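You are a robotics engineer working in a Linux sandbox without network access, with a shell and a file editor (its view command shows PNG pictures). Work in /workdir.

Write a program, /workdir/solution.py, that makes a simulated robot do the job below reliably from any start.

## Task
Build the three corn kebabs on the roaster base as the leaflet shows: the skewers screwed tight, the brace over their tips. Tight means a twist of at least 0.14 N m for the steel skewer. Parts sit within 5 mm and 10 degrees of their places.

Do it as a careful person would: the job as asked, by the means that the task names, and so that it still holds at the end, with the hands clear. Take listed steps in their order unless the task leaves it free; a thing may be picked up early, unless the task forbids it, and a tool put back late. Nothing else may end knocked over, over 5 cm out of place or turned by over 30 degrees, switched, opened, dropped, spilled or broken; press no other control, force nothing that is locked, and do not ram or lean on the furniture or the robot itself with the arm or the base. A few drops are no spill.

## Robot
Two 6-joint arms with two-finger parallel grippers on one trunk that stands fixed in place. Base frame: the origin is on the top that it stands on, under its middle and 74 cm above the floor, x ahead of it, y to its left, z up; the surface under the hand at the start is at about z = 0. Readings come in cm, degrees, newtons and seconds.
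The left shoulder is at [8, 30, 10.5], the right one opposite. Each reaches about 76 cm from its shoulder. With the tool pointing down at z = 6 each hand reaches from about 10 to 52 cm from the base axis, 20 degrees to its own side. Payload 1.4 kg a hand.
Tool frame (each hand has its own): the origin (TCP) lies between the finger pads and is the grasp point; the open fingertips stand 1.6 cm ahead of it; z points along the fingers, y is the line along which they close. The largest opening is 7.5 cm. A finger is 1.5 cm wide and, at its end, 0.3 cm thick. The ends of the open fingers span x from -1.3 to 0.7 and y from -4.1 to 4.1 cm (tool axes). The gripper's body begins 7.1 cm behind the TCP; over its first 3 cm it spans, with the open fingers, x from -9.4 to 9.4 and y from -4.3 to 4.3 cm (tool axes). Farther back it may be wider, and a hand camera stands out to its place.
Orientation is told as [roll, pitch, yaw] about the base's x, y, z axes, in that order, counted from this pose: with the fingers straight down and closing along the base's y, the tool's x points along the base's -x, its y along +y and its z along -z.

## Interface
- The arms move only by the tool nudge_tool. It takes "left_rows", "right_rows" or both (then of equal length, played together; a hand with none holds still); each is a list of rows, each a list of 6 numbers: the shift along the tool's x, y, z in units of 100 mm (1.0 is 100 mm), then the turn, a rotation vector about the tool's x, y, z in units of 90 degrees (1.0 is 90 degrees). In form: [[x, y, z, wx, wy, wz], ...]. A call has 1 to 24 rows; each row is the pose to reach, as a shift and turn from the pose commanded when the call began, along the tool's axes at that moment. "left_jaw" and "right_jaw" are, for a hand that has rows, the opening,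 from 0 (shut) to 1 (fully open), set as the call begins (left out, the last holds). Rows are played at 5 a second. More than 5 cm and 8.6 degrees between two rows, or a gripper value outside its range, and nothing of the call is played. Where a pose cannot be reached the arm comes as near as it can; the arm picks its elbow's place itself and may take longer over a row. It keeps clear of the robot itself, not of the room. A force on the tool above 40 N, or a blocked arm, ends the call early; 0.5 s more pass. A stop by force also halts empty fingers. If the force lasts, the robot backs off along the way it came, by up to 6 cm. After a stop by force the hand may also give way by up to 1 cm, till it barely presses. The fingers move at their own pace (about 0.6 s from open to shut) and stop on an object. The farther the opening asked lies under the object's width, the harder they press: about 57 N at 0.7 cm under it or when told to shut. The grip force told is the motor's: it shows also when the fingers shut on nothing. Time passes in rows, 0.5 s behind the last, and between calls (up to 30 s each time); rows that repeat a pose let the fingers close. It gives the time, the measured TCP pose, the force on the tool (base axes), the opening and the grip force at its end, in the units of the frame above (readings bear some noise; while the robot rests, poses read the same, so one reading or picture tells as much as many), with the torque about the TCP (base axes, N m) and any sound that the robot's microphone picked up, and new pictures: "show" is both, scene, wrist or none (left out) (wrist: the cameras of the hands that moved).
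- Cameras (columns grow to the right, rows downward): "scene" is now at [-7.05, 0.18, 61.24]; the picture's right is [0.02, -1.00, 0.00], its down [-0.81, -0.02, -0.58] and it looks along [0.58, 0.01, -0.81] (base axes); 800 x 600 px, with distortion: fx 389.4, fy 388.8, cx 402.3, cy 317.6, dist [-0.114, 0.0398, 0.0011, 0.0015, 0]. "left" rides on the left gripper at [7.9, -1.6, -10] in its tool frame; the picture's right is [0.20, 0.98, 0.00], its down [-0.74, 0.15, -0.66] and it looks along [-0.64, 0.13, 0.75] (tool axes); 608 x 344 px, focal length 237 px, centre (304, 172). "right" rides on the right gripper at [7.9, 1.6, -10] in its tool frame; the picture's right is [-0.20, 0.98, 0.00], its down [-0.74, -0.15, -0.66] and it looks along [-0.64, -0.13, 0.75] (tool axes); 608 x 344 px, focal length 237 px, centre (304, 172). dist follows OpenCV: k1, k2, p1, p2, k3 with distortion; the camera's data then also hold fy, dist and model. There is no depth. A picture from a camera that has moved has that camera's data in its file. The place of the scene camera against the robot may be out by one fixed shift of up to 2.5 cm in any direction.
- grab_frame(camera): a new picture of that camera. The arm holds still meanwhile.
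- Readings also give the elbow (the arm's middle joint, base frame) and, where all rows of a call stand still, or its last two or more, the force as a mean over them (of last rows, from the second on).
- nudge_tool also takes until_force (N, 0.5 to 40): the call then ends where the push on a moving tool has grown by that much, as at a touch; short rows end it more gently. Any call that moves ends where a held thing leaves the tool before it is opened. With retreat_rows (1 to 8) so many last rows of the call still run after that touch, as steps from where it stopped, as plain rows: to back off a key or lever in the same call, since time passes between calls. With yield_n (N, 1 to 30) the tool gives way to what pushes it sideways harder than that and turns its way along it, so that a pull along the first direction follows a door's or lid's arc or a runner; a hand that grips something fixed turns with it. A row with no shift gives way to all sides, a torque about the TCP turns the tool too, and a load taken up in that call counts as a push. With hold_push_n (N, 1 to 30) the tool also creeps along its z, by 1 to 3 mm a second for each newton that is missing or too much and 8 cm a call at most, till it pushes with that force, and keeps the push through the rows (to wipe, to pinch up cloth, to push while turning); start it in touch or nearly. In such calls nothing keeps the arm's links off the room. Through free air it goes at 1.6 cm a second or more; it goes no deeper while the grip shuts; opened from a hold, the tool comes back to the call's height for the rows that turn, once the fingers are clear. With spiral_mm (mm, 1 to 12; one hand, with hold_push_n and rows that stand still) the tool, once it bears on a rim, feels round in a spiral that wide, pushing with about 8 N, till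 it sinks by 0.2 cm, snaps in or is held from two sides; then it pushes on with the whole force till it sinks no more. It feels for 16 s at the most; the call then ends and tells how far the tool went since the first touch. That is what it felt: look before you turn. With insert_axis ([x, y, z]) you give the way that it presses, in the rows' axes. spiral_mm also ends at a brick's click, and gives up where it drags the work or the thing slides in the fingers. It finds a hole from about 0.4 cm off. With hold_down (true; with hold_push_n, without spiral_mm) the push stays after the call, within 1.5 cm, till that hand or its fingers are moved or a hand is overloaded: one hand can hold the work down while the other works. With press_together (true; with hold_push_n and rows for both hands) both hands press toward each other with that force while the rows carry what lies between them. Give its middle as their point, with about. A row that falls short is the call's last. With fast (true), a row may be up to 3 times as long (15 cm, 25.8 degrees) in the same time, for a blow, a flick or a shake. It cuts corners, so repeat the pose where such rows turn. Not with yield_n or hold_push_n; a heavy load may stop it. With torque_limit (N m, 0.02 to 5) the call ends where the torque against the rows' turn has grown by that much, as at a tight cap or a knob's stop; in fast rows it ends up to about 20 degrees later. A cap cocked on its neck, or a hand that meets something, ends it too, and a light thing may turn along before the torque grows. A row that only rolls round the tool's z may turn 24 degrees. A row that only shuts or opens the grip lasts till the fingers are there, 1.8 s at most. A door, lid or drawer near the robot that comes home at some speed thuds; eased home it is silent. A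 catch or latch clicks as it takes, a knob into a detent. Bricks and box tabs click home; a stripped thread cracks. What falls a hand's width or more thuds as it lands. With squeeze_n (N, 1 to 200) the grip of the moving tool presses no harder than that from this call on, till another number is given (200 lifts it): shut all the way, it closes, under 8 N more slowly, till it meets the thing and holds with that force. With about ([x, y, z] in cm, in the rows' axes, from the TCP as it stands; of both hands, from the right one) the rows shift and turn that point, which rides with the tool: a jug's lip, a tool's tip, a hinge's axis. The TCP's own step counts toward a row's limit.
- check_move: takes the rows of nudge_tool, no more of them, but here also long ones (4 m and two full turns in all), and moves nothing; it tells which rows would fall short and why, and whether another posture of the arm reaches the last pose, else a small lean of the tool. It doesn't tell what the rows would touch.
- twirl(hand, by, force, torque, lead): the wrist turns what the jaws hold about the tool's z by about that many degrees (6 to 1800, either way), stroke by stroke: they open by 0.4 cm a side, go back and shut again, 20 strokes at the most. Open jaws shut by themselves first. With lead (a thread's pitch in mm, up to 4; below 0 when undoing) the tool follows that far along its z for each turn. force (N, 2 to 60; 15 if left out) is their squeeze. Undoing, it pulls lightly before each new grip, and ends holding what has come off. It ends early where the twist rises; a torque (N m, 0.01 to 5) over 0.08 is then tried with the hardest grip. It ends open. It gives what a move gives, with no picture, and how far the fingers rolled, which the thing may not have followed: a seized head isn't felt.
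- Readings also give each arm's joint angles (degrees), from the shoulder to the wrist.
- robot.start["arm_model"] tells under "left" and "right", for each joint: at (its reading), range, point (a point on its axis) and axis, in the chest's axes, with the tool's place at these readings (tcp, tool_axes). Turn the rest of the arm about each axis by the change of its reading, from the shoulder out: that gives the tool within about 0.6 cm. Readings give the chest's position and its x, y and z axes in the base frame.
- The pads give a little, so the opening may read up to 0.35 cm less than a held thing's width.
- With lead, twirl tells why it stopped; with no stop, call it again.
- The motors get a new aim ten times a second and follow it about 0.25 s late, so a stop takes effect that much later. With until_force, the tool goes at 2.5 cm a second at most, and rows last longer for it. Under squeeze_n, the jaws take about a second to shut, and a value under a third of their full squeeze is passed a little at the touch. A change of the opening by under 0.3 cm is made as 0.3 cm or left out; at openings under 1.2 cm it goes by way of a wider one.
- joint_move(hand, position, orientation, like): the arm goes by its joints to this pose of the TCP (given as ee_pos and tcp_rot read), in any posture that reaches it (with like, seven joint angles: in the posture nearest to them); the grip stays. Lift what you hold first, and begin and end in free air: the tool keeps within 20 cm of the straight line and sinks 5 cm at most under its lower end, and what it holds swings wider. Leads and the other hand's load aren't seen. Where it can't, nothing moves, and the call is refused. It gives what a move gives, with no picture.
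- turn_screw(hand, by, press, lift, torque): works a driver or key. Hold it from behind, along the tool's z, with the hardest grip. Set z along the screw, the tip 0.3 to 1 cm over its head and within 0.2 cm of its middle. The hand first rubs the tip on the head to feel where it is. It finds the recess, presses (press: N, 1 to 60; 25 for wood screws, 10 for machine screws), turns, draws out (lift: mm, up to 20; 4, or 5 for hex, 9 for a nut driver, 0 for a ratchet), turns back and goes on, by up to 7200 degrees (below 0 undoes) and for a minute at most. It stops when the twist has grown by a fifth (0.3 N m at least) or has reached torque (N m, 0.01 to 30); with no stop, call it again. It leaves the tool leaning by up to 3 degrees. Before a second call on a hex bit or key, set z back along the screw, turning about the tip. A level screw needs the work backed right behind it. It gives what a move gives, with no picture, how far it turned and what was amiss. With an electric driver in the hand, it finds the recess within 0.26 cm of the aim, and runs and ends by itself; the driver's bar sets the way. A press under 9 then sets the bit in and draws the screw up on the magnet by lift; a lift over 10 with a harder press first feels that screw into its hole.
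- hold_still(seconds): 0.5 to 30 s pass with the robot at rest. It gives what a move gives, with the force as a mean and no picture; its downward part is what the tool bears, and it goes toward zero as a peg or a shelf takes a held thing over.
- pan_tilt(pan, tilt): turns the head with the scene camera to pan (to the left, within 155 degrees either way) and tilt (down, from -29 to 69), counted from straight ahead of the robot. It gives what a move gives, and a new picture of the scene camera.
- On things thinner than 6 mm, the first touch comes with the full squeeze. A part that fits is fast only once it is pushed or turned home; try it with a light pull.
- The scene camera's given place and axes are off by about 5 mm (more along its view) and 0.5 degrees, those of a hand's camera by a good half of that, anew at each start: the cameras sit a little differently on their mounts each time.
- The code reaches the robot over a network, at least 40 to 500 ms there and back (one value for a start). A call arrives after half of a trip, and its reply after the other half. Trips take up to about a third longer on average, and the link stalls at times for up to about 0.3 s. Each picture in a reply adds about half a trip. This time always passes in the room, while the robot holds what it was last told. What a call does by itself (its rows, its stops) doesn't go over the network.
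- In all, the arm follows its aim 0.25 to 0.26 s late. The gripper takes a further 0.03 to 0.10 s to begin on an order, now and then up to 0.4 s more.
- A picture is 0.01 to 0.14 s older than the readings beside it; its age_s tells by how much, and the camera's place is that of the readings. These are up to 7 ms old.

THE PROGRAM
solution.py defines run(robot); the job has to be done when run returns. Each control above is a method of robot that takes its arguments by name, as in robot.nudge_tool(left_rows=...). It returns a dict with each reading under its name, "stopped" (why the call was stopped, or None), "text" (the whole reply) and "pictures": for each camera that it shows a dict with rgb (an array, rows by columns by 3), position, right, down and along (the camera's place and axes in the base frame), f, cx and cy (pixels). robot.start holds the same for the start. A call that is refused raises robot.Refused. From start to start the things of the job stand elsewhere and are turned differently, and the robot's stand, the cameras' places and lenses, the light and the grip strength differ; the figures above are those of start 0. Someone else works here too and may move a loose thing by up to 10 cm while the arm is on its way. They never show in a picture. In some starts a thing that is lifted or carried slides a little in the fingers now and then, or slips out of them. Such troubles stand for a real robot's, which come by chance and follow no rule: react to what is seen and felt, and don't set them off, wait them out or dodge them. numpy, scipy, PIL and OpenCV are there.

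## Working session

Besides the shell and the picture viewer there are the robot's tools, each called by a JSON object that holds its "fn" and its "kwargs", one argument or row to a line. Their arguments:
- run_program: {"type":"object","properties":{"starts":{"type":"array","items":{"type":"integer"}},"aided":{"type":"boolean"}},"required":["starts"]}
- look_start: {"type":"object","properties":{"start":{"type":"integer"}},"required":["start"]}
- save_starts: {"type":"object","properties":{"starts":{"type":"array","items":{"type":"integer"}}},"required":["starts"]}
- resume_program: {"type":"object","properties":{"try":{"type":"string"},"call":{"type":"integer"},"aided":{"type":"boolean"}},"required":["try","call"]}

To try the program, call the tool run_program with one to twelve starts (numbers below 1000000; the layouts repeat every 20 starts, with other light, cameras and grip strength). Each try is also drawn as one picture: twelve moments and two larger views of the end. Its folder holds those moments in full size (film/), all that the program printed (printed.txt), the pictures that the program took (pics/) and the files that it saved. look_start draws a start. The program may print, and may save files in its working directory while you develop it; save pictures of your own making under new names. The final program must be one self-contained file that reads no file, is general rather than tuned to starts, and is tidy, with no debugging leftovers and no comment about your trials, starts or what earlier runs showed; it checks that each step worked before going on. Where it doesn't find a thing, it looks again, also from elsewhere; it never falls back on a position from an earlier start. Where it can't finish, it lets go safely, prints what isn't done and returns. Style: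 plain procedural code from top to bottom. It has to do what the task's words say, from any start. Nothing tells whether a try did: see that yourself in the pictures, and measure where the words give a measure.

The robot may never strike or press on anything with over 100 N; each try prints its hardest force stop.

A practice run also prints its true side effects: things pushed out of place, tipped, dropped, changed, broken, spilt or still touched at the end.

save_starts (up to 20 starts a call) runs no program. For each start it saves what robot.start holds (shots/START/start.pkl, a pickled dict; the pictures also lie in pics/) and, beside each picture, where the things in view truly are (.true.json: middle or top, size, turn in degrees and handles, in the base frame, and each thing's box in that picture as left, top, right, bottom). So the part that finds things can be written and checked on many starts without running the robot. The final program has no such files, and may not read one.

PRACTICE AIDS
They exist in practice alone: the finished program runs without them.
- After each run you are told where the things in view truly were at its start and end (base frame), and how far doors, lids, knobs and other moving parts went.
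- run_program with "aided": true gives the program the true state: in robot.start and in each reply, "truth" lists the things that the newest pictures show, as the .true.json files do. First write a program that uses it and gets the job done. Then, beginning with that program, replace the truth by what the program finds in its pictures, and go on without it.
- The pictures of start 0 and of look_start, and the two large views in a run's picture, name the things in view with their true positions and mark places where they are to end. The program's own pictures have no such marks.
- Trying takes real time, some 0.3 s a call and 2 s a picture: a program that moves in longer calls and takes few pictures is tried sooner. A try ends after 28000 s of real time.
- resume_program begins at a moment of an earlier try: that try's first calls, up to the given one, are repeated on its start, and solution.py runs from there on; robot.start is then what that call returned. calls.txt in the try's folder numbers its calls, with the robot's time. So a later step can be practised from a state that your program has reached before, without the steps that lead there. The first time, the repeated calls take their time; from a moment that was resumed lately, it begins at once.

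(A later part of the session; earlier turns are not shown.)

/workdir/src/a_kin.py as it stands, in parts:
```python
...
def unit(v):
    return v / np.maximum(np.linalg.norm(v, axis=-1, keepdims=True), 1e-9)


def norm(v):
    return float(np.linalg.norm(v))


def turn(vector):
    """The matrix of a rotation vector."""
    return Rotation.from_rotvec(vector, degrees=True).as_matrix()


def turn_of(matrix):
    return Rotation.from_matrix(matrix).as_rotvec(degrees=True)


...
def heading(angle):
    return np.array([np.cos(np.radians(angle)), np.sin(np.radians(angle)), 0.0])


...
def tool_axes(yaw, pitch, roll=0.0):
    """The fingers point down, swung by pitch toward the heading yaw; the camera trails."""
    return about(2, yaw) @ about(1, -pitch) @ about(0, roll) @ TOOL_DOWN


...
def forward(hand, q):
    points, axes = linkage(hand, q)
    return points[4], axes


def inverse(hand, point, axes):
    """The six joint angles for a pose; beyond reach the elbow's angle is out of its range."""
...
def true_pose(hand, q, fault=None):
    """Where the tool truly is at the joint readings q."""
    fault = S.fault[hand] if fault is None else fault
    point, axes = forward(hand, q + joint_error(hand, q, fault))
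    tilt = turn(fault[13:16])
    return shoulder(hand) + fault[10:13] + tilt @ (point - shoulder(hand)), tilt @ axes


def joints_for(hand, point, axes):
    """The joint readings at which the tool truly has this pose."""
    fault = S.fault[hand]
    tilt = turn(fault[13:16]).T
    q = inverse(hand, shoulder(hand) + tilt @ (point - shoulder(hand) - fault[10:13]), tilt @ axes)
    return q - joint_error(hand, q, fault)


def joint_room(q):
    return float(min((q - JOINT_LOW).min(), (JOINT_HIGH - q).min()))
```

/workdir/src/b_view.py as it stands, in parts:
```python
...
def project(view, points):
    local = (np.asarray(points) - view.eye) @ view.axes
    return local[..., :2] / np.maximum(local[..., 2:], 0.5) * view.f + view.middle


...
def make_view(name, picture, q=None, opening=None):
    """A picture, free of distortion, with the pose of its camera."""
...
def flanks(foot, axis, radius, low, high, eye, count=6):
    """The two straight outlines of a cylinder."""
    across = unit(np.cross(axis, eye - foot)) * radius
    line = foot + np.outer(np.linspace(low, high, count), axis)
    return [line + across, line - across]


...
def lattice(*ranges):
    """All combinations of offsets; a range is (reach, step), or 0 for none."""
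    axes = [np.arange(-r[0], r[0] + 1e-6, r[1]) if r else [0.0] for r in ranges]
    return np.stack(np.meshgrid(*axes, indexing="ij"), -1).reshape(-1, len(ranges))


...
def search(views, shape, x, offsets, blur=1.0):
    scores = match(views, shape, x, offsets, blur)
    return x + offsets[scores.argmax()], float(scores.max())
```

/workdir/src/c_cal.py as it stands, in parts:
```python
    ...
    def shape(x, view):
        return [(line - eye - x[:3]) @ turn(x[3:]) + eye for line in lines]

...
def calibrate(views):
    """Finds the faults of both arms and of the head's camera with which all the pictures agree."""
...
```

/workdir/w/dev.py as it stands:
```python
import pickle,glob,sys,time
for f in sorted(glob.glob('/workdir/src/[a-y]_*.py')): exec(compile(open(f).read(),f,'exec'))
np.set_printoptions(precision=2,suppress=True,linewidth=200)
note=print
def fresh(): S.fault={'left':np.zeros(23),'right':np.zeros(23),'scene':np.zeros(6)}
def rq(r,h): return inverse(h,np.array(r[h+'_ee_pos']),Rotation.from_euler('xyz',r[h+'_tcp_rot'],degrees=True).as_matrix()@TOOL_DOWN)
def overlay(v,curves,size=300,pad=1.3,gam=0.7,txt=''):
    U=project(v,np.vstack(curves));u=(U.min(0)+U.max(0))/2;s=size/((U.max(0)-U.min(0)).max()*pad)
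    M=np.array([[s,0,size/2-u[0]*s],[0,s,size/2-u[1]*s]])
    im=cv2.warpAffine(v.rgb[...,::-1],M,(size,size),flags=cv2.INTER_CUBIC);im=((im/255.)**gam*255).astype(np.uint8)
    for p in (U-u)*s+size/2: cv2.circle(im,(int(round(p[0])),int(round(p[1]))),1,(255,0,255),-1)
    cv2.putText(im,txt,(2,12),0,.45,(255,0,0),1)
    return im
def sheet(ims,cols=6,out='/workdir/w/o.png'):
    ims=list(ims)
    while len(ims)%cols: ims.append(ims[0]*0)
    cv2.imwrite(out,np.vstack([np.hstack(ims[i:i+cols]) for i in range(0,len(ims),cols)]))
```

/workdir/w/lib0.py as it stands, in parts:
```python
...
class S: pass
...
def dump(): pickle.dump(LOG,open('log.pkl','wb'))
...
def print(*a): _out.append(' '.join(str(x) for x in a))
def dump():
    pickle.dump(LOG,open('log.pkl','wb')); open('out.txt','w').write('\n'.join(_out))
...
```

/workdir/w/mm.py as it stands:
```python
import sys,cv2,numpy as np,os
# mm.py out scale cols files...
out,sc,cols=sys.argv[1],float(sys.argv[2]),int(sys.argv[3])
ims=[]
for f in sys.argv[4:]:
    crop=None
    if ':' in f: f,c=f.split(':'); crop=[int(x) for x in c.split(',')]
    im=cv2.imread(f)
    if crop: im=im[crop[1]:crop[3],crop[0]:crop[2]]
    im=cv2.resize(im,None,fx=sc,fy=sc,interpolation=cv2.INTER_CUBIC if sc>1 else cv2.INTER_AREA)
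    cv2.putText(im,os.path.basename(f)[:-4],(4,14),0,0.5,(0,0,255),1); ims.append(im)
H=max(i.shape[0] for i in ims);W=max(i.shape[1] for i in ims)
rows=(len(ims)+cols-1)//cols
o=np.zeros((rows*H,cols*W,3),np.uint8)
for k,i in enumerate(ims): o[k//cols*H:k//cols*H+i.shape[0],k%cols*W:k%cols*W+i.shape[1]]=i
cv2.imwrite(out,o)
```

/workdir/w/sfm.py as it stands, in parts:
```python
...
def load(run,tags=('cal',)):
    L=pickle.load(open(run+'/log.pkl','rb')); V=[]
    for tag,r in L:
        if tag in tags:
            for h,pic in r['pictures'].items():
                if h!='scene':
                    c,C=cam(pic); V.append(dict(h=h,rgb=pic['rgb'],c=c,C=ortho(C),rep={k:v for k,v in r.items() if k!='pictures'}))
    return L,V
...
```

```bash
cd /workdir; cat w/t.py; python3 -c "
import pickle
L=pickle.load(open('runs/003_start0/log.pkl','rb'))
print([(t,list(r.get('pictures',{}))) for t,r in L][:100])
for t in L[0][1]['truth']: print(t)
"; cat runs/003_start0/printed.txt | tail -40
```

```text
exec(open('w/dev.py').read())
L=pickle.load(open('runs/003_start0/log.pkl','rb'))
_,_,_,c,C,_=pickle.load(open('runs/003_start0/sfm.pkl','rb'))
for name,mod in (('tight',{}),('loosebase',{(10,16):.7}),('loosef',{(22,23):.03}),('loosemount',{(16,19):.3})):
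    fresh();V=[];sp=ARM_SPREAD.copy()
    for (a,b),x in mod.items(): ARM_SPREAD[a:b]=x
    for t,r in L:
        if t=='cal':
            for h,p in r['pictures'].items(): V.append(make_view(h,p,*((rq(r,h),r[h+'_width']) if h!='scene' else ())))
    I=list(range(0,60,2))+[60];V=[V[i] for i in I]
    t=time.time();print(name,calibrate(V),time.time()-t);ARM_SPREAD[:]=sp
    for k,f in S.fault.items(): print(' ',k,f[:6],f[6:10],f[10:16],f[16:22],f[22:]*100)
    for sl in (slice(0,15),slice(15,30)):
        e=np.array([np.r_[v.eye-c[i],turn_of(v.axes@C[i].T)] for v,i in zip(V[sl],I[sl])]);print('  vs sfm',np.median(e,0),e.std(0))
[('start', ['scene', 'right', 'left']), ('', []), ('', []), ('', []), ('', []), ('', []), ('', []), ('', []), ('', []), ('g', ['left']), ('', []), ('g', ['left']), ('', []), ('g', ['left']), ('', []), ('g', ['left']), ('g', ['scene']), ('', []), ('g', ['left']), ('g', ['scene']), ('', []), ('', []), ('g', ['left']), ('g', ['scene']), ('', []), ('', []), ('', []), ('cal', ['right']), ('cal', ['right']), ('cal', ['right']), ('cal', ['right']), ('cal', ['right']), ('cal', ['right']), ('cal', ['right']), ('cal', ['right']), ('cal', ['right']), ('cal', ['right']), ('cal', ['right']), ('cal', ['right']), ('cal', ['right']), ('cal', ['right']), ('cal', ['right']), ('cal', ['right']), ('cal', ['right']), ('cal', ['right']), ('cal', ['right']), ('cal', ['right']), ('cal', ['right']), ('cal', ['right']), ('cal', ['right']), ('cal', ['right']), ('cal', ['right']), ('cal', ['right']), ('cal', ['right']), ('cal', ['right']), ('cal', ['right']), ('cal', ['right']), ('', []), ('cal', ['left']), ('cal', ['left']), ('cal', ['left']), ('cal', ['left']), ('cal', ['left']), ('cal', ['left']), ('cal', ['left']), ('cal', ['left']), ('cal', ['left']), ('cal', ['left']),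 ('cal', ['left']), ('cal', ['left']), ('cal', ['left']), ('cal', ['left']), ('cal', ['left']), ('cal', ['left']), ('cal', ['left']), ('cal', ['left']), ('cal', ['left']), ('cal', ['left']), ('cal', ['left']), ('cal', ['left']), ('cal', ['left']), ('cal', ['left']), ('cal', ['left']), ('cal', ['left']), ('cal', ['left']), ('cal', ['left']), ('cal', ['left']), ('cal', ['left']), ('', []), ('cal', ['scene'])]
{'name': 'roaster base', 'centre': [32.3, -0.3, 1.2], 'size': [19.8, 19.8, 2.3], 'yaw': -91.0, 'tilt': 0, 'foot_top_z': [0.0, 2.3]}
{'name': 'corn wheel', 'centre': [17.2, 22.6, 1.1], 'size': [4.6, 4.6, 2.2], 'yaw': -91.0, 'tilt': 0, 'foot_top_z': [0.0, 2.2]}
{'name': 'corn wheel', 'centre': [23.6, 39.6, 1.8], 'size': [4.6, 4.6, 2.2], 'yaw': 86.0, 'tilt': 18, 'foot_top_z': [0.0, 3.5]}
{'name': 'corn wheel', 'centre': [33.3, 38.7, 2.0], 'size': [4.6, 4.6, 2.2], 'yaw': 150.0, 'tilt': 25, 'foot_top_z': [-0.4, 4.3]}
{'name': 'zucchini round', 'centre': [24.8, -19.4, 2.1], 'size': [4.0, 4.0, 1.8], 'yaw': -102.0, 'tilt': 0, 'foot_top_z': [1.2, 3.0]}
{'name': 'zucchini round', 'centre': [44.3, -19.9, 1.5], 'size': [4.0, 4.0, 1.8], 'yaw': 102.0, 'tilt': 21, 'foot_top_z': [-0.1, 3.2]}
{'name': 'zucchini round', 'centre': [44.0, -29.1, 1.7], 'size': [4.0, 4.0, 1.8], 'yaw': -16.0, 'tilt': 30, 'foot_top_z': [-0.3, 3.7]}
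{'name': 'sausage round', 'centre': [38.4, -13.2, 1.7], 'size': [3.2, 3.2, 2.0], 'yaw': -8.0, 'tilt': 37, 'foot_top_z': [-0.2, 3.7]}
{'name': 'sausage round', 'centre': [30.4, -26.6, 2.2], 'size': [3.2, 3.2, 2.0], 'yaw': -87.0, 'tilt': 0, 'foot_top_z': [1.2, 3.2]}
{'name': 'sausage round', 'centre': [12.9, -19.8, 1.0], 'size': [3.2, 3.2, 2.0], 'yaw': -147.0, 'tilt': 0, 'foot_top_z': [0.0, 2.0]}
{'name': 'corn wheel', 'centre': [15.4, 30.6, 1.1], 'size': [4.6, 4.6, 2.2], 'yaw': -167.0, 'tilt': 0, 'foot_top_z': [0.0, 2.2]}
{'name': 'corn wheel', 'centre': [30.7, 25.7, 2.3], 'size': [4.6, 4.6, 2.2], 'yaw': -90.0, 'tilt': 0, 'foot_top_z': [1.2, 3.4]}
{'name': 'corn wheel', 'centre': [21.6, 14.8, 2.3], 'size': [4.6, 4.6, 2.2], 'yaw': -99.0, 'tilt': 0, 'foot_top_z': [1.2, 3.4]}
{'name': 'skewer brace', 'centre': [45.9, 28.9, 3.2], 'size': [11.0, 9.9, 4.0], 'yaw': -77.0, 'tilt': 0, 'foot_top_z': [1.2, 5.2]}
{'name': 'steel skewer', 'centre': [38.1, -18.4, 8.0], 'size': [2.6, 2.6, 13.5], 'yaw': -87.0, 'tilt': 0, 'foot_top_z': [1.2, 14.7]}
{'name': 'steel skewer', 'centre': [38.4, -26.2, 8.0], 'size': [2.6, 2.6, 13.5], 'yaw': -87.0, 'tilt': 0, 'foot_top_z': [1.2, 14.7]}
cal r t 102.4 cmd [ 27.62 -18.31  23.55] err [ 0.18 -0.02 -0.25] [-0.   0.6  0.3] F [-0.5, -0.2, -2.0] T [0.0, -0.04, 0.04] w 7.49 0.1 
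cal r t 104.0 cmd [ 26.63 -15.43  21.12] err [0.15 0.12 0.12] [ 0.  -0.7  0. ] F [-0.4, -1.7, -1.8] T [-0.03, -0.01, 0.04] w 7.49 0.1 
cal r t 106.0 cmd [ 25.31 -21.06  19.18] err [-0.    0.27 -0.02] [0.1 0.5 0.3] F [0.7, 0.5, 1.4] T [-0.03, 0.04, 0.02] w 7.49 0.0 
cal r t 108.9 cmd [35.21  4.95 23.66] err [ 0.19 -0.42  0.04] [-0.1 -0.1 -0.5] F [-2.4, -3.1, -3.0] T [-0.01, -0.02, 0.02] w 7.49 0.0 
cal r t 112.2 cmd [ 35.53 -15.65  24.5 ] err [ 0.05  0.28 -0.04] [ 0.2 -0.1  0.4] F [0.8, 0.9, 0.9] T [-0.02, 0.03, 0.04] w 7.49 0.0 
cal r t 114.3 cmd [25.66 -7.15 22.03] err [ 0.15  0.06 -0.16] [ 0.3 -0.2 -0.1] F [0.1, -0.7, 1.2] T [-0.06, 0.0, 0.02] w 7.49 0.0 
cal r t 116.8 cmd [36.17 -0.31 20.15] err [-0.17  0.2   0.01] [-0.  -0.2 -0. ] F [-3.2, -2.5, -1.8] T [0.02, -0.01, -0.04] w 7.49 0.2 
cal r t 119.3 cmd [ 35.27 -19.    20.31] err [ 0.24  0.05 -0.26] [-0.4  0.1  0.1] F [0.0, 0.2, 0.4] T [-0.05, 0.0, 0.0] w 7.49 0.1 
 r t 121.2 cmd [ 30. -30.  26.] err [0.1  0.12 0.16] [-0.1  0.3  0.3] F [0.3, 0.9, 1.7] T [-0.02, 0.03, 0.0] w 7.49 0.1 
cal l t 123.2 cmd [27.47 25.77  8.4 ] err [ 0.16 -0.21  0.02] [-0.2 -0.1  0.3] F [-0.8, 1.4, -0.9] T [-0.01, -0.01, 0.0] w 7.49 0.1 
cal l t 125.7 cmd [39.54 13.66 20.63] err [0.3  0.28 0.17] [ 0.3 -0.4  0.2] F [-2.2, 1.6, -2.6] T [0.0, -0.07, -0.01] w 7.49 0.0 
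cal l t 128.0 cmd [31.45 21.61 10.77] err [ 0.2  -0.1   0.11] [ 0.2  0.1 -0.4] F [0.5, -0.7, 1.7] T [0.05, 0.02, 0.02] w 7.49 0.1 
cal l t 130.3 cmd [29.32  5.71 11.9 ] err [-0.05  0.25  0.18] [-0.   0.1  0.2] F [-1.3, 1.4, -1.3] T [-0.03, -0.03, -0.03] w 7.49 0.0 
cal l t 132.7 cmd [41.   -6.9   9.06] err [0.06 0.21 0.11] [-0.1 -0.2 -0.1] F [-2.4, 3.0, -0.8] T [0.0, -0.02, 0.03] w 7.49 0.0 
cal l t 135.1 cmd [37.91  3.95 11.93] err [ 0.05 -0.06 -0.09] [0.3 0.3 0.2] F [0.9, -0.4, 1.0] T [0.01, 0.02, 0.03] w 7.49 0.1 
cal l t 137.2 cmd [39.04 15.41 12.39] err [-0.25 -0.34  0.08] [-0.2  0.1 -0.3] F [-0.3, -0.4, -1.2] T [0.0, -0.04, -0.01] w 7.49 0.0 
cal l t 139.3 cmd [25.99 12.22 17.56] err [0.19 0.29 0.06] [0.3 0.  0.3] F [0.8, -0.2, 0.8] T [0.0, -0.01, -0.02] w 7.49 0.1 
cal l t 141.8 cmd [41.13 17.8  22.59] err [-0.34  0.08  0.02] [ 0.3  0.3 -0.3] F [-1.3, 0.2, -1.1] T [0.01, -0.03, -0.05] w 7.49 0.0 
cal l t 144.1 cmd [34.32  1.76 14.16] err [0.01 0.03 0.08] [-0.2  0.1  0. ] F [-0.8, 2.4, -1.5] T [-0.02, -0.01, -0.03] w 7.49 0.0 
cal l t 146.8 cmd [30.39 27.56 14.65] err [ 0.2   0.07 -0.11] [ 0.3 -0.4  0. ] F [-1.4, -0.5, -0.2] T [0.02, -0.03, 0.03] w 7.49 0.1 
cal l t 149.8 cmd [34.92 -0.81  8.55] err [ 0.1   0.46 -0.18] [ 0.  -0.4  0.4] F [-1.5, 1.5, -0.9] T [0.03, 0.0, 0.04] w 7.49 0.0 
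cal l t 151.9 cmd [27.16  0.9  20.36] err [ 0.15  0.2  -0.14] [ 0.   0.1 -0.1] F [-0.2, -0.9, 0.6] T [-0.02, 0.0, -0.01] w 7.49 0.1 
cal l t 154.0 cmd [27.91 13.44 13.69] err [ 0.08 -0.04  0.31] [0.3 0.2 0.5] F [2.0, -0.8, 0.3] T [-0.02, -0.02, 0.01] w 7.49 0.1 
cal l t 156.5 cmd [22.28 -3.98 10.58] err [-0.11  0.41  0.05] [-0.1  0.6  0.4] F [-0.4, -0.1, -1.2] T [0.0, 0.01, 0.0] w 7.49 0.0 
cal l t 158.5 cmd [29.3  -4.99 18.53] err [-0.02  0.37  0.  ] [-0.  -0.2  0.2] F [-0.9, 0.6, -0.8] T [0.0, -0.02, 0.05] w 7.49 0.1 
cal l t 160.7 cmd [23.51  5.66 13.23] err [-0.12 -0.   -0.06] [ 0.1  0.2 -0.4] F [0.1, -1.3, 0.5] T [0.01, 0.01, 0.03] w 7.49 0.1 
cal l t 163.2 cmd [39.66 12.72 14.79] err [-0.14  0.07 -0.01] [-0.2 -0.2 -0.5] F [-3.1, 1.4, -2.3] T [0.01, 0.0, -0.04] w 7.49 0.1 
cal l t 165.6 cmd [22.65 -1.51 20.37] err [0.28 0.24 0.11] [-0.  -0.1  0. ] F [-0.2, 1.1, -1.0] T [0.02, -0.02, -0.02] w 7.49 0.1 
cal l t 168.6 cmd [31.59 11.77 12.69] err [ 0.12 -0.15 -0.21] [-0.1  0.2  0. ] F [1.5, -1.1, 1.0] T [0.0, 0.04, -0.06] w 7.49 0.1 
cal l t 171.2 cmd [39.13 -7.99 18.11] err [ 0.05  0.18 -0.04] [-0.2  0.3 -0.2] F [-2.1, 1.0, -1.9] T [-0.01, 0.0, -0.03] w 7.49 0.1 
cal l t 173.5 cmd [34.52  9.89 11.  ] err [ 0.25 -0.03 -0.09] [0.2 0.1 0. ] F [0.2, -0.2, -1.6] T [-0.03, 0.01, 0.0] w 7.49 0.0 
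cal l t 175.6 cmd [35.65 22.33 17.24] err [ 0.06 -0.03 -0.32] [-0.1  0.4 -0.2] F [-0.6, -0.7, 0.9] T [-0.03, -0.01, 0.06] w 7.49 0.0 
cal l t 177.9 cmd [38.84 10.18  9.37] err [ 0.24  0.29 -0.16] [ 0.2 -0.4  0.7] F [-1.2, 0.6, 0.4] T [0.0, -0.04, 0.03] w 7.49 0.1 
cal l t 180.2 cmd [28.73 19.52 20.22] err [ 0.4   0.01 -0.22] [ 0.2 -0.2  0.1] F [0.9, -1.7, 0.1] T [-0.01, -0.04, -0.01] w 7.49 0.0 
cal l t 182.5 cmd [41.34 15.21 22.54] err [ 0.07  0.13 -0.15] [-0.2 -0.2 -0.1] F [-0.8, 1.3, -0.9] T [-0.04, -0.02, -0.02] w 7.49 0.0 
cal l t 185.0 cmd [31.13 13.58  8.45] err [ 0.26  0.14 -0.01] [ 0.3 -0.   0.4] F [0.3, -0.1, 0.6] T [0.04, 0.01, -0.03] w 7.49 0.1 
cal l t 187.3 cmd [23.86  0.72 20.86] err [ 0.13  0.21 -0.17] [0.2 0.1 0.2] F [0.5, -1.3, 1.0] T [0.0, -0.01, -0.01] w 7.49 0.1 
cal l t 189.6 cmd [36.12 11.64 15.04] err [-0.11 -0.2  -0.19] [-0.  -0.5  0.2] F [-1.5, -0.1, -0.4] T [0.01, 0.0, 0.01] w 7.49 0.1 
cal l t 191.4 cmd [29.14 12.46 16.06] err [ 0.05  0.1  -0.09] [0.4 0.1 0.2] F [1.5, 0.5, -0.1] T [0.02, 0.01, -0.04] w 7.49 0.1 
 l t 193.9 cmd [30. 30. 26.] err [-0.19 -0.01 -0.04] [ 0.3 -0.  -0.3] F [-0.1, -0.7, -2.6] T [-0.02, -0.06, 0.01] w 7.49 0.2 
```

```bash
cd /workdir; cat > w/t.py <<'E'
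exec(open('w/dev.py').read())
L=pickle.load(open('runs/003_start0/log.pkl','rb'))
fresh();V=[]
for t,r in L:
    if t=='cal':
        for h,p in r['pictures'].items(): V.append(make_view(h,p,*((rq(r,h),r[h+'_width']) if h!='scene' else ())))
I=list(range(0,60,2))+[60];V=[V[i] for i in I]
print(calibrate(V))
pickle.dump((S.fault,V,S.spots),open('/tmp/cal0.pkl','wb'))
E
python3 w/t.py
cat > w/t2.py <<'E'
exec(open('w/dev.py').read())
L=pickle.load(open('runs/003_start0/log.pkl','rb'))
S.fault,V,S.spots=pickle.load(open('/tmp/cal0.pkl','rb'))
ims=[]
def vis(v,p): 
    u=project(v,p); return 20<u[0]<v.rgb.shape[1]-20 and 20<u[1]<v.rgb.shape[0]-20 and v.free[int(u[1]),int(u[0])]>0 and (p-v.eye)@v.axes[:,2]>3
for t in L[0][1]['truth']:
    if t['name'].split()[0] in ('corn','zucchini','sausage') and t['tilt']==0:
        p=np.array(t['centre'])+[0,0,t['size'][2]/2]
        W=[v for v in V if v.name!='scene' and vis(v,p) and norm(p-v.eye)<32 and (v.eye-p)[2]>0.5*norm(p-v.eye)]
        if len(W)<2: continue
        sh=lambda x,v:[rim(x,UP,0.32,v.eye)]
        x,s=search(W,sh,p,lattice((.6,.06),(.6,.06),(.6,.06)))
        x,q=fit(W,sh,x,[.3]*3,(2,1.5,1.5))
        print(t['name'],p,x-p,len(W),round(q,2))
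        ims+=[overlay(v,sh(x,v),150,5) for v in W[:6]]
    if t['name']=='steel skewer':
        p=np.array(t['centre'])*[1,1,0]+[0,0,1.2]
        W=[v for v in V if v.name!='scene' and vis(v,p+[0,0,3]) and norm(p-v.eye)<32]
        sh=lambda x,v:flanks(np.r_[x[:2],1.2],unit(np.r_[np.radians(x[2:4]),1]),0.23,2.5,12,v.eye,20)
        x,s=search(W,sh,np.r_[p[:2],0,0],lattice((.5,.1),(.5,.1),(2,.5),(2,.5)))
        x,q=fit(W,sh,x,[.3,.3,2,2],(2,1.5,1.5))
        print(t['name'],p,x,len(W),round(q,2))
sheet(ims,9)
P=S.spots
for z0 in (0,1.2):
    m=(abs(P[:,2]-z0)<.5)&(P[:,0]<52)
    for k in range(5):
        A=np.c_[P[m,0]-30,P[m,1],np.ones(m.sum())];c=np.linalg.lstsq(A,P[m,2],rcond=None)[0]
        r=P[:,2]-np.c_[P[:,0]-30,P[:,1],np.ones(len(P))]@c;m=(abs(r)<.2)&(P[:,0]<52)
    print(z0,m.sum(),np.degrees(c[:2]),c[2],r[m].std())
E
python3 w/t2.py
```

```text
calibrated 278 spots [0.24 0.59] slack [0.08 0.02 0.02 0.02 0.03 0.03]
True
sausage round [ 30.4 -26.6   3.2] [-0.2   0.03 -0.01] 2 1.0
corn wheel [30.7 25.7  3.4] [-0.69 -0.03 -0.14] 4 0.91
corn wheel [21.6 14.8  3.4] [-0.59  0.02 -0.01] 3 0.74
steel skewer [ 38.1 -18.4   1.2] [ 37.68 -18.35  -1.26   2.22] 1 0.97Traceback (most recent call last):
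  File "/workdir/w/t2.py", line 21, in <module>
    x,s=search(W,sh,np.r_[p[:2],0,0],lattice((.5,.1),(.5,.1),(2,.5),(2,.5)))
        ~~~~~~^^^^^^^^^^^^^^^^^^^^^^^^^^^^^^^^^^^^^^^^^^^^^^^^^^^^^^^^^^^^^^
  File "/workdir/src/b_view.py", line 186, in search
    scores = match(views, shape, x, offsets, blur)
  File "/workdir/src/b_view.py", line 182, in match
    return total / len(views)
           ~~~~~~^~~~~~~~~~~~
ZeroDivisionError: division by zero
```

```bash
cd /workdir; df -h . | tail -1; cat runs/004_start0/calls.txt | head -5; python3 - <<'E'
import pickle,json,glob,numpy as np
for s in range(20):
    if s==3: continue
    T=json.load(open(f'shots/{s}/pics/000_scene.true.json'))
    T=T if isinstance(T,list) else T.get('things',T)
    b=[t for t in T if t['name']=='roaster base'][0]
    c=np.array(b['centre'][:2]);a=np.radians(b['yaw']+90+np.array([0,120,240]))
    st=c+5.2*np.c_[np.cos(a),np.sin(a)]
    sk=[np.round(np.hypot(t['centre'][0]-6,t['centre'][1]+30)) for t in T if t['name']=='steel skewer']
    br=[np.round(np.hypot(t['centre'][0]-6,t['centre'][1]-30)) for t in T if 'brace' in t['name']]
    print(s,c,b['yaw'],'R',np.linalg.norm(st-[6,-30],axis=1).round(),'L',np.linalg.norm(st-[6,30],axis=1).round(),'sk',*sk,'br',*br)
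E
```

```text
/dev/vda        252G  1.7G   80G   3% /
1 1.2 s joint_move
2 2.7 s nudge_tool
3 4.2 s nudge_tool
4 5.7 s nudge_tool
5 9.6 s hold_still
0 [32.3 -0.3] -91.0 R [43. 42. 35.] L [44. 35. 42.] sk 34.0 33.0 br 40.0
1 [36.1  7.4] -91.0 R [51. 50. 43.] L [42. 33. 39.] sk 43.0 41.0 39.0 br 46.0
2 [39.3  4.6] -92.0 R [52. 50. 43.] L [46. 37. 43.] sk 41.0 39.0 br 42.0
4 [39.8  8.5] -94.0 R [55. 53. 46.] L [45. 36. 40.] sk 47.0 44.0 br 41.0
5 [40.  -0.5] -98.0 R [49. 47. 40.] L [50. 41. 46.] sk 40.0 38.0 38.0 br 42.0
6 [32.7 18.5] -90.0 R [58. 58. 50.] L [34. 25. 29.] sk 45.0 41.0 37.0 br 37.0
7 [37.5 -6. ] -90.0 R [44. 41. 35.] L [51. 43. 50.] sk 37.0 37.0 br 41.0
8 [37.1  0.6] -90.0 R [47. 45. 39.] L [47. 38. 44.] sk 42.0 40.0 br 38.0
9 [36.6  5.6] -89.0 R [51. 49. 42.] L [43. 34. 40.] sk 40.0 37.0 37.0 br 39.0
10 [39.6 13.5] -91.0 R [58. 57. 50.] L [42. 33. 37.] sk 45.0 42.0 br 40.0
11 [39.5 12.5] -93.0 R [57. 56. 49.] L [43. 34. 38.] sk 46.0 42.0 39.0 br 39.0
12 [37.7 -6.8] -91.0 R [44. 40. 35.] L [52. 43. 50.] sk 39.0 38.0 39.0 br 44.0
13 [38.2  7.8] -93.0 R [53. 52. 45.] L [44. 35. 40.] sk 44.0 41.0 39.0 br 42.0
14 [37.8 15. ] -99.0 R [58. 58. 50.] L [40. 32. 34.] sk 46.0 42.0 br 45.0
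15 [41.3 -4.6] -88.0 R [48. 44. 39.] L [53. 44. 51.] sk 39.0 38.0 br 44.0
16 [39.4  9.9] -91.0 R [55. 54. 47.] L [44. 35. 39.] sk 43.0 40.0 br 45.0
17 [32.3  4. ] -89.0 R [46. 45. 38.] L [41. 32. 39.] sk 38.0 36.0 br 35.0
18 [33.   8.3] -83.0 R [50. 49. 42.] L [38. 30. 36.] sk 39.0 36.0 33.0 br 35.0
19 [32.6  9.1] -90.0 R [50. 50. 42.] L [38. 29. 35.] sk 39.0 36.0 br 39.0
```

```bash
cd /workdir; cat > src/d_move.py <<'E'

# ---------------------------------------------------------------- moving

class Trouble(Exception):
    """A step did not work."""


def told_pose(hand):
    axes = Rotation.from_euler("xyz", S.reply[hand + "_tcp_rot"], degrees=True).as_matrix() @ TOOL_DOWN
    return np.array(S.reply[hand + "_ee_pos"]), axes


def joints(hand):
    return inverse(hand, *told_pose(hand))


def pose(hand):
    return true_pose(hand, joints(hand))


def opening(hand):
    return S.reply[hand + "_width"]


def force(hand):
    return np.array(S.reply[hand + "_ft_force"])


def torque(hand):
    return np.array(S.reply[hand + "_wrist_torque"])


def play(hand, path, jaw=None, **options):
    """One call through these joint angles. Tells why it was stopped, if it was."""
    point, axes = forward(hand, S.command[hand])
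    poses = [forward(hand, q) for q in path]
    options[hand + "_rows"] = [np.r_[axes.T @ (p - point) / 10, turn_of(axes.T @ a) / 90].tolist() for p, a in poses]
    if jaw is not None:
        options[hand + "_jaw"] = float(np.clip(jaw / FULL_OPEN, 0, 1))
    S.reply = S.robot.nudge_tool(**options)
    lost = S.reply["stopped"] or norm(poses[-1][0] - told_pose(hand)[0]) > 3
    S.command[hand] = joints(hand) if lost else path[-1]
    if lost:
        S.goal[hand] = joints(hand)
    return S.reply["stopped"]


def pace(hand, path, step):
    """A path of joint angles cut anew into rows of even length that ease in and out."""
    poses = [forward(hand, q) for q in path]
    lengths = [max(norm(b[0] - a[0]) / step, norm(turn_of(a[1].T @ b[1])) / min(8, 4 * step), 1e-6)
               for a, b in zip(poses, poses[1:])]
    done = np.r_[0, np.cumsum(lengths)]
    weights = np.r_[0.5, np.ones(max(int(np.ceil(done[-1] - 1.25)), 0)), 0.5, 0.25] if done[-1] > 0.3 else np.ones(1)
    stops = np.cumsum(weights) / weights.sum() * done[-1]
    return np.array([np.interp(stops, done, column) for column in np.array(path).T]).T


def follow(hand, path, step=3.5, wait=0, jaw=None, **options):
    """Takes the hand along a path of joint angles that begins at its last goal."""
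    offset = S.command[hand] - S.goal[hand]
    rows = pace(hand, [S.goal[hand]] + list(path), step)
    rows = rows + offset * (abs(rows - S.goal[hand]) < 0.5)
    rows = [S.command[hand]] * wait + list(rows)
    S.goal[hand] = np.array(path[-1])
    for first in range(0, len(rows), 24):
        stopped = play(hand, rows[first:first + 24], jaw, **options)
        if stopped:
            return stopped
    return None


def line(hand, start, end):
    """The joint angles along a straight way between two poses."""
    swing = turn_of(start[1].T @ end[1])
    count = int(max(norm(end[0] - start[0]) / 1.5, norm(swing) / 5)) + 1
    return [joints_for(hand, start[0] + (end[0] - start[0]) * k / count, start[1] @ turn(swing * k / count))
            for k in range(1, count + 1)]


def goal(hand):
    return true_pose(hand, S.goal[hand])


def move(hand, point, axes=None, **options):
    """Takes the tool along a straight line to a pose."""
    start = goal(hand)
    path = line(hand, start, (np.array(point, float), start[1] if axes is None else axes))
    if min(joint_room(q) for q in path) < 0:
        raise Trouble(f"the {hand} hand does not reach {np.round(point)}")
    return follow(hand, path, **options)


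def settle(hand, within=0.07, ahead=np.zeros(3)):
    """Works against the joints' friction until the point ahead of the TCP is at its goal."""
    for _ in range(5):
        (point, axes), (wanted, wanted_axes) = pose(hand), goal(hand)
        if norm(point + axes @ ahead - wanted - wanted_axes @ ahead) < within:
            return
        offset = np.clip(S.command[hand] - joints(hand), -1.2, 1.2)
        play(hand, [S.goal[hand] + offset])


def grip(hand, width, squeeze=200, rows=4):
    play(hand, [S.command[hand]] * rows, width, squeeze_n=squeeze)
    return opening(hand)


def look(name):
    picture = S.robot.grab_frame(camera=name)["pictures"][name]
    return make_view(name, picture, joints(name), opening(name)) if name in HANDS else make_view(name, picture)


def begin(robot):
    S.robot, S.reply = robot, robot.start
    S.fault = {"left": np.zeros(len(ARM_SPREAD)), "right": np.zeros(len(ARM_SPREAD)), "scene": np.zeros(6)}
    S.command = {hand: joints(hand) for hand in HANDS}
    S.goal = dict(S.command)
E
cat > w/devlog.py <<'E'

# ---------------------------------------------------------------- dev harness
import pickle, time, os, sys, traceback
np.set_printoptions(precision=2, suppress=True, linewidth=220)
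NOTES = []
def note(*a):
    NOTES.append(' '.join(str(round(x, 3) if isinstance(x, float) else x) for x in a))
    if getattr(S, 'echo', 0): print(NOTES[-1])
def _pack(r):
    r = dict(r)
    r['pictures'] = {k: dict(p, rgb=cv2.imencode('.png', p['rgb'], [cv2.IMWRITE_PNG_COMPRESSION, 1])[1]) for k, p in (r.get('pictures') or {}).items()}
    return r
def _unpack(r):
    r = dict(r)
    r['pictures'] = {k: dict(p, rgb=cv2.imdecode(p['rgb'], 1)) for k, p in (r.get('pictures') or {}).items()}
    return r
def load_log(path):
    out = []
    with open(path, 'rb') as f:
        while True:
            try: out.append(pickle.load(f))
            except EOFError: return out
class ReplayEnd(BaseException): pass
class Tape:
    def __init__(s, robot, replay=None, upto=0):
        s.robot, s.n, s.upto = robot, 0, upto
        s.old = load_log(replay) if replay else None
        s.f = open('log.pkl', 'wb') if robot else None
        s.Refused = robot.Refused if robot else KeyError
        s.start = _unpack(s.old[0][2]) if s.old else robot.start
        s.truth = s.start.get('truth')
        s.put(('start', {}, _pack(s.start)))
    def put(s, e):
        if s.f: pickle.dump(e, s.f); s.f.flush()
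    def __getattr__(s, name):
        def call(**kw):
            s.n += 1
            if s.old and s.n <= s.upto:
                if s.n >= len(s.old): raise ReplayEnd()
                e = s.old[s.n]
                if e[0] != name: note('!!REPLAY MISMATCH', s.n, e[0], name); raise ReplayEnd()
                r = _unpack(e[2]); s.put(e)
            else:
                if not s.robot: raise ReplayEnd()
                r = getattr(s.robot, name)(**kw); s.put((name, kw, _pack(r)))
            if r.get('truth'): s.truth = r['truth']
            if 'time' in r:
                hs = [h for h in HANDS if h + '_rows' in kw or kw.get('hand') == h]
                extra = [l for l in r['text'].split('\n') if l and not l.startswith(('time', 'left_', 'right_', 'chest', 'head', 'left joints', 'right joints', 'stopped', 'pictures'))]
                if extra or r['stopped'] or getattr(S, 'verbose', 0):
                    note('  #%d t%.0f' % (s.n, r['time']), name, *['%s %s F%s T%s w%.2f g%.0f' % (h[0], r[h + '_ee_pos'], r[h + '_ft_force'], r[h + '_wrist_torque'], r[h + '_width'], r[h + '_gripper_force']) for h in hs], r['stopped'] or '', *extra)
            return r
        return call
_run = run
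def run(robot):
    t0 = time.process_time()
    try: _run(Tape(robot, *REPLAY))
    except ReplayEnd: note('replay end')
    except Exception:
        note(traceback.format_exc()); print(traceback.format_exc()[-600:])
    finally:
        note('cpu', time.process_time() - t0)
        if robot: open('out.txt', 'w').write('\n'.join(NOTES) + '\n')
E
cat > w/build.py <<'E'
# build.py final | build.py EXP.py|main [RUN CALL]
import sys,glob,re
a=sys.argv[1:]
parts=[open(f).read() for f in sorted(glob.glob('/workdir/src/[a-y]_*.py'))]
parts.append(open('/workdir/src/z_run.py' if a[0] in('final','main') else a[0]).read())
s='\n'.join(parts)
if a[0]=='final':
    s=''.join(l for l in s.splitlines(True) if '#dev' not in l)
else:
    rp=(glob.glob('/workdir/runs/%s_*'%a[1])[0]+'/log.pkl',int(a[2])) if len(a)>1 else ()
    s+='\nREPLAY=%r\n'%(rp,)+open('/workdir/w/devlog.py').read()
compile(s,'solution.py','exec')
open('/workdir/solution.py','w').write(s)
E
cat > w/e5.py <<'E'
def run(robot):
    begin(robot); S.verbose=1
    S.fault=pickle.load(open('/workdir/w/fault0.pkl','rb'))
    h='right'
    p,R=goal(h)
    move(h,p+[0,0,3])
    move(h,[30,-22,18],tool_axes(20,25))
    move(h,[35,-18,17.5],tool_axes(20,25));look(h)
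    move(h,[30,-15,14],tool_axes(20,10));look(h)
    move(h,[32,-21,12],tool_axes(20,0));look(h)
    move(h,[27,-10,12],tool_axes(40,0));look(h)
    move(h,[27,-2,10],tool_axes(40,10));look(h)
    move(h,[33,-4,10],tool_axes(20,10));look(h)
    move(h,[32,-21,12],tool_axes(20,0));settle(h);look(h)
E
python3 -c "
import pickle;exec(open('w/dev.py').read())
f,_,_=pickle.load(open('/tmp/cal0.pkl','rb'));pickle.dump(f,open('w/fault0.pkl','wb'))
S.fault=f
for p,R in (([30,-22,18],tool_axes(20,25)),([35,-18,17.5],tool_axes(20,25)),([30,-15,14],tool_axes(20,10)),([32,-21,12],tool_axes(20,0)),([38,-18.4,9.5],tool_axes(20,0)),([38,-18.4,13.5],tool_axes(20,0))): print(joints_for('right',np.array(p,float),R))
"; python3 w/build.py w/e5.py
```

```text
[ 17.76 -16.34 106.85  64.12   1.15   3.99]
[22.25 -3.64 97.55 60.65 -0.77 -0.07]
[30.91  2.69 97.43 69.65 -1.57 -8.84]
[18.71 10.09 94.57 74.91  0.46  3.19]
[19.4  24.95 80.54 74.    0.46  2.49]
[19.4  25.4  70.77 83.31  0.46  2.49]
```

```bash
cd /workdir; cat > src/e_shapes.py <<'E'

# ---------------------------------------------------------------- the parts' shapes

BOARD = 1.2
STUD_CIRCLE, BOSS_TOP, STUD_TOP = 5.2, 1.27, 2.25
SKEWER, NUT_RADIUS, NUT_HEIGHT, ROD = 13.5, 1.27, 1.95, 0.23


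def leaning(x, y):
    """The unit vector that leans from the vertical by these angles toward x and y."""
    return unit(np.array([np.tan(np.radians(x)), np.tan(np.radians(y)), 1.0]))


def rod_curves(foot, axis, eye):
    across = unit(np.cross(axis, eye - foot))
    taper = np.linspace(0.15, 0.9, 4)[:, None]
    tip = [foot + axis * (SKEWER - 0.8 + 0.8 * taper) + side * across * (ROD - 0.15 * taper) for side in (1, -1)]
    return flanks(foot, axis, ROD, NUT_HEIGHT + 1.2, SKEWER - 1, eye, 16) + tip


def nut_curves(foot, axis, eye):
    return [rim(foot + axis * NUT_HEIGHT, axis, NUT_RADIUS, eye, "far"),
            rim(foot, axis, NUT_RADIUS, eye, "near")] + flanks(foot, axis, NUT_RADIUS, 0.2, NUT_HEIGHT - 0.2, eye, 4)


def skewer_shape(x, view):
    """x: the place of the nut's underside, and the lean."""
    axis = leaning(*x[3:5])
    return nut_curves(x[:3], axis, view.eye) + rod_curves(x[:3], axis, view.eye)


def studs(base):
    return np.array([base[:3] + STUD_CIRCLE * heading(base[3] + 120 * k) for k in range(3)])


def base_shape(x, view):
    """x: the place of the base's underside, and the bearing of a stud."""
    curves = [rim(x[:3] + 1.8 * UP, UP, 9.95, view.eye, "far", 40), rim(x[:3] + 1.8 * UP, UP, 9.5, view.eye, "all", 30)]
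    for foot in studs(x):
        curves += [rim(foot + BOSS_TOP * UP, UP, 1.4, view.eye, "all", 12), rim(foot + 0.5 * UP, UP, 1.4, view.eye, "near", 10),
                   rim(foot + STUD_TOP * UP, UP, 0.3, view.eye, "far", 6)] + flanks(foot, UP, 0.3, 1.5, 2.1, view.eye, 3)
    return curves
E
cat > w/e5.py <<'E'
def see_skewer(h,x):
    v=look(h)
    x,s=search([v],skewer_shape,x,lattice((.8,.08),(.8,.08),0,0,0))
    x,q=fit([v],skewer_shape,x,[.3,.3,.15,.7,.7]);note('skewer',x,s,q);return x
def see_base(h,x):
    v=look(h)
    x,s=search([v],base_shape,x,lattice((.8,.1),(.8,.1),0,(4,1)))
    x,q=fit([v],base_shape,x,[.3,.3,.15,2]);note('base',x,s,q);return x
def run(robot):
    begin(robot); S.verbose=1
    S.fault=pickle.load(open('/workdir/w/fault0.pkl','rb'))
    h='right'
    p,R=goal(h)
    move(h,p+[0,0,3])
    move(h,[27,-18,18],tool_axes(20,25))
    base=np.array([32.3,-.3,0,-1])
    move(h,[27,-7,10],tool_axes(40,0));base=see_base(h,base)
    move(h,[29.6,-4.8,13],tool_axes(40,0));base=see_base(h,base)
    x=np.array([38,-18.4,1.2,0,0])
    R=tool_axes(15,0)
    move(h,[30,-20.5,12],R);x=see_skewer(h,x)
    move(h,x[:3]-3*heading(15)+[0,0,9.5],R);x=see_skewer(h,x)
    move(h,x[:3]+[0,0,9.5],R,jaw=3);settle(h);x=see_skewer(h,x)
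    move(h,x[:3]+[0,0,9.5],R);settle(h)
    grip(h,0,30,8);x=see_skewer(h,x)
    move(h,goal(h)[0]+[0,0,3],step=1.5);x=see_skewer(h,x+[0,0,3,0,0])
    p,R=pose(h);foot=R.T@(x[:3]-p);note('foot',foot,R.T@leaning(*x[3:]))
    st=studs(base)[2]
    R=tool_axes(40,0)
    move(h,st+[0,0,4.2]-R@foot,R);
    move(h,st+[0,0,2.8]-R@foot,R);settle(h,ahead=foot)
    p,R=pose(h);x=np.r_[p+R@foot,0,0];note('pred',x)
    x=see_skewer(h,x);base=see_base(h,base);note(studs(base))
    look('scene')
E
python3 w/build.py w/e5.py
```

```text
(no output)
```

{"fn": "run_program", "kwargs": {
  "starts": [0],
  "aided": true
}}

```text
start 0: the program ran to its end; ended at 36 s after 28 calls; force stops 0; side effects: kebab skewer0 is still touched; picture: runs/005_start0/film.png
truly, at the start (base frame, cm): roaster base middle [32.3, -0.3, 1.2], turned -91.0 degrees; corn wheel middle [17.2, 22.6, 1.1], turned -91.0 degrees; corn wheel middle [23.6, 39.6, 1.8], turned 86.0 degrees; corn wheel middle [33.3, 38.7, 2.0], turned 150.0 degrees; zucchini round middle [24.8, -19.4, 2.1], turned -102.0 degrees; zucchini round middle [44.3, -19.9, 1.5], turned 102.0 degrees; zucchini round middle [44.0, -29.1, 1.7], turned -16.0 degrees; sausage round middle [38.4, -13.2, 1.7], turned -8.0 degrees; sausage round middle [30.4, -26.6, 2.2], turned -87.0 degrees; sausage round middle [12.9, -19.8, 1.0], turned -147.0 degrees; corn wheel middle [15.4, 30.6, 1.1], turned -167.0 degrees; corn wheel middle [30.7, 25.7, 2.3], turned -90.0 degrees; corn wheel middle [21.6, 14.8, 2.3], turned -99.0 degrees; skewer brace middle [45.9, 28.9, 3.2], turned -77.0 degrees; steel skewer middle [38.1, -18.4, 8.0], turned -87.0 degrees; steel skewer middle [38.4, -26.2, 8.0], turned -87.0 degrees
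truly, at the end (base frame, cm): roaster base middle [32.3, -0.3, 1.2], turned -91.0 degrees; corn wheel middle [17.2, 22.6, 1.1], turned -91.0 degrees; corn wheel middle [23.6, 39.6, 1.8], turned 86.0 degrees; corn wheel middle [33.3, 38.7, 2.0], turned 150.0 degrees; zucchini round middle [24.8, -19.4, 2.1], turned -102.0 degrees; zucchini round middle [44.3, -19.9, 1.5], turned 102.0 degrees; zucchini round middle [44.0, -29.1, 1.7], turned -16.0 degrees; sausage round middle [38.4, -13.2, 1.7], turned -8.0 degrees; sausage round middle [30.4, -26.6, 2.2], turned -87.0 degrees; sausage round middle [12.9, -19.8, 1.0], turned -147.0 degrees; corn wheel middle [15.4, 30.6, 1.1], turned -167.0 degrees; corn wheel middle [30.7, 25.7, 2.3], turned -90.0 degrees; corn wheel middle [21.6, 14.8, 2.3], turned -99.0 degrees; skewer brace middle [45.9, 28.9, 3.2], turned -77.0 degrees; steel skewer middle [29.5, -4.8, 9.4], turned -63.0 degrees; steel skewer middle [38.4, -26.2, 8.0], turned -87.0 degrees
```

```bash
cd /workdir; cat runs/005_start0/out.txt; ls runs/005_start0/pics/*.png | wc -l; python3 w/mm.py w/o.png 0.9 3 $(ls runs/005_start0/pics/*right.png | tail -9)
```

```text
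  #1 t1 nudge_tool r [30.43, -29.6, 15.53] F[-1.8, 0.4, -1.1] T[-0.02, -0.04, 0.0] w7.49 g0 
  #2 t4 nudge_tool r [27.26, -18.04, 17.98] F[1.5, -0.4, 0.3] T[-0.03, 0.03, 0.05] w7.49 g0 
  #3 t6 nudge_tool r [27.52, -7.11, 10.07] F[-2.1, -2.9, -0.9] T[-0.01, 0.0, -0.01] w7.49 g0 
base [31.87 -0.21 -0.08 -0.31] 0.277 0.568
  #5 t8 nudge_tool r [29.98, -4.96, 13.16] F[-2.6, -2.6, -1.1] T[-0.01, -0.02, -0.03] w7.49 g0 
base [31.88 -0.47 -0.02 -1.1 ] 0.362 0.627
  #7 t11 nudge_tool r [30.27, -20.58, 11.87] F[2.4, 0.9, 0.6] T[-0.02, 0.04, 0.01] w7.49 g0 
skewer [ 37.85 -18.43   1.18  -0.05   0.13] 0.587 0.86
  #9 t14 nudge_tool r [35.04, -19.31, 10.77] F[-3.1, -1.7, -1.3] T[0.01, -0.02, 0.02] w7.49 g0 
skewer [ 37.67 -18.3    1.19   0.17   0.06] 0.586 0.938
  #11 t16 nudge_tool r [37.8, -18.49, 10.79] F[-1.6, 0.0, -0.2] T[0.02, -0.01, 0.01] w3.00 g0 
  #12 t17 nudge_tool r [37.89, -18.57, 10.83] F[-0.3, -0.6, 0.1] T[0.02, 0.0, -0.02] w3.00 g0 
skewer [ 37.83 -18.35   1.2    0.5    0.02] 0.61 0.842
  #14 t18 nudge_tool r [38.01, -18.69, 10.82] F[-0.8, -0.8, -0.4] T[0.02, -0.02, -0.01] w3.00 g0 
  #15 t22 nudge_tool r [38.05, -18.69, 10.79] F[-0.1, 0.3, -0.5] T[-0.01, 0.04, -0.01] w0.43 g30 
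skewer [ 37.86 -18.42   1.09   0.38   0.23] 0.328 0.801
  #17 t24 nudge_tool r [38.17, -18.76, 13.66] F[-2.2, -0.2, -1.9] T[0.01, -0.05, 0.0] w0.43 g30 
skewer [ 37.96 -18.51   4.01   0.32   0.1 ] 0.307 0.72
foot [ 0.02 -0.07  9.54] [-0.01  0.   -1.  ]
  #19 t27 nudge_tool r [29.55, -5.18, 13.77] F[-2.1, -2.1, -2.4] T[-0.01, -0.06, 0.04] w0.43 g30 
  #20 t29 nudge_tool r [29.61, -5.13, 12.47] F[3.0, 2.1, 1.3] T[0.0, -0.02, 0.0] w0.43 g29 
  #21 t30 nudge_tool r [29.53, -5.08, 12.36] F[1.2, 0.4, -0.4] T[-0.01, -0.04, 0.02] w0.43 g30 
  #22 t31 nudge_tool r [29.53, -5.08, 12.33] F[-1.0, -1.0, -1.2] T[0.0, 0.0, 0.0] w0.43 g29 
  #23 t32 nudge_tool r [29.59, -4.92, 12.33] F[1.2, 1.5, 0.3] T[0.0, -0.02, 0.02] w0.43 g30 
  #24 t33 nudge_tool r [29.46, -5.0, 12.36] F[2.5, 2.2, -0.4] T[-0.05, 0.1, 0.04] w0.43 g29 
  #25 t34 nudge_tool r [29.49, -5.11, 12.37] F[2.1, 2.2, 0.1] T[0.01, -0.04, 0.0] w0.43 g30 
pred [29.17 -5.02  2.73  0.    0.  ]
skewer [29.2  -5.    2.67 -0.34  0.34] 0.312 0.891
base [31.9  -0.42  0.09 -0.37] 0.226 0.533
[[37.1  -0.45  0.09]
 [29.33  4.1   0.09]
 [29.28 -4.9   0.09]]
cpu 0.753
13
```

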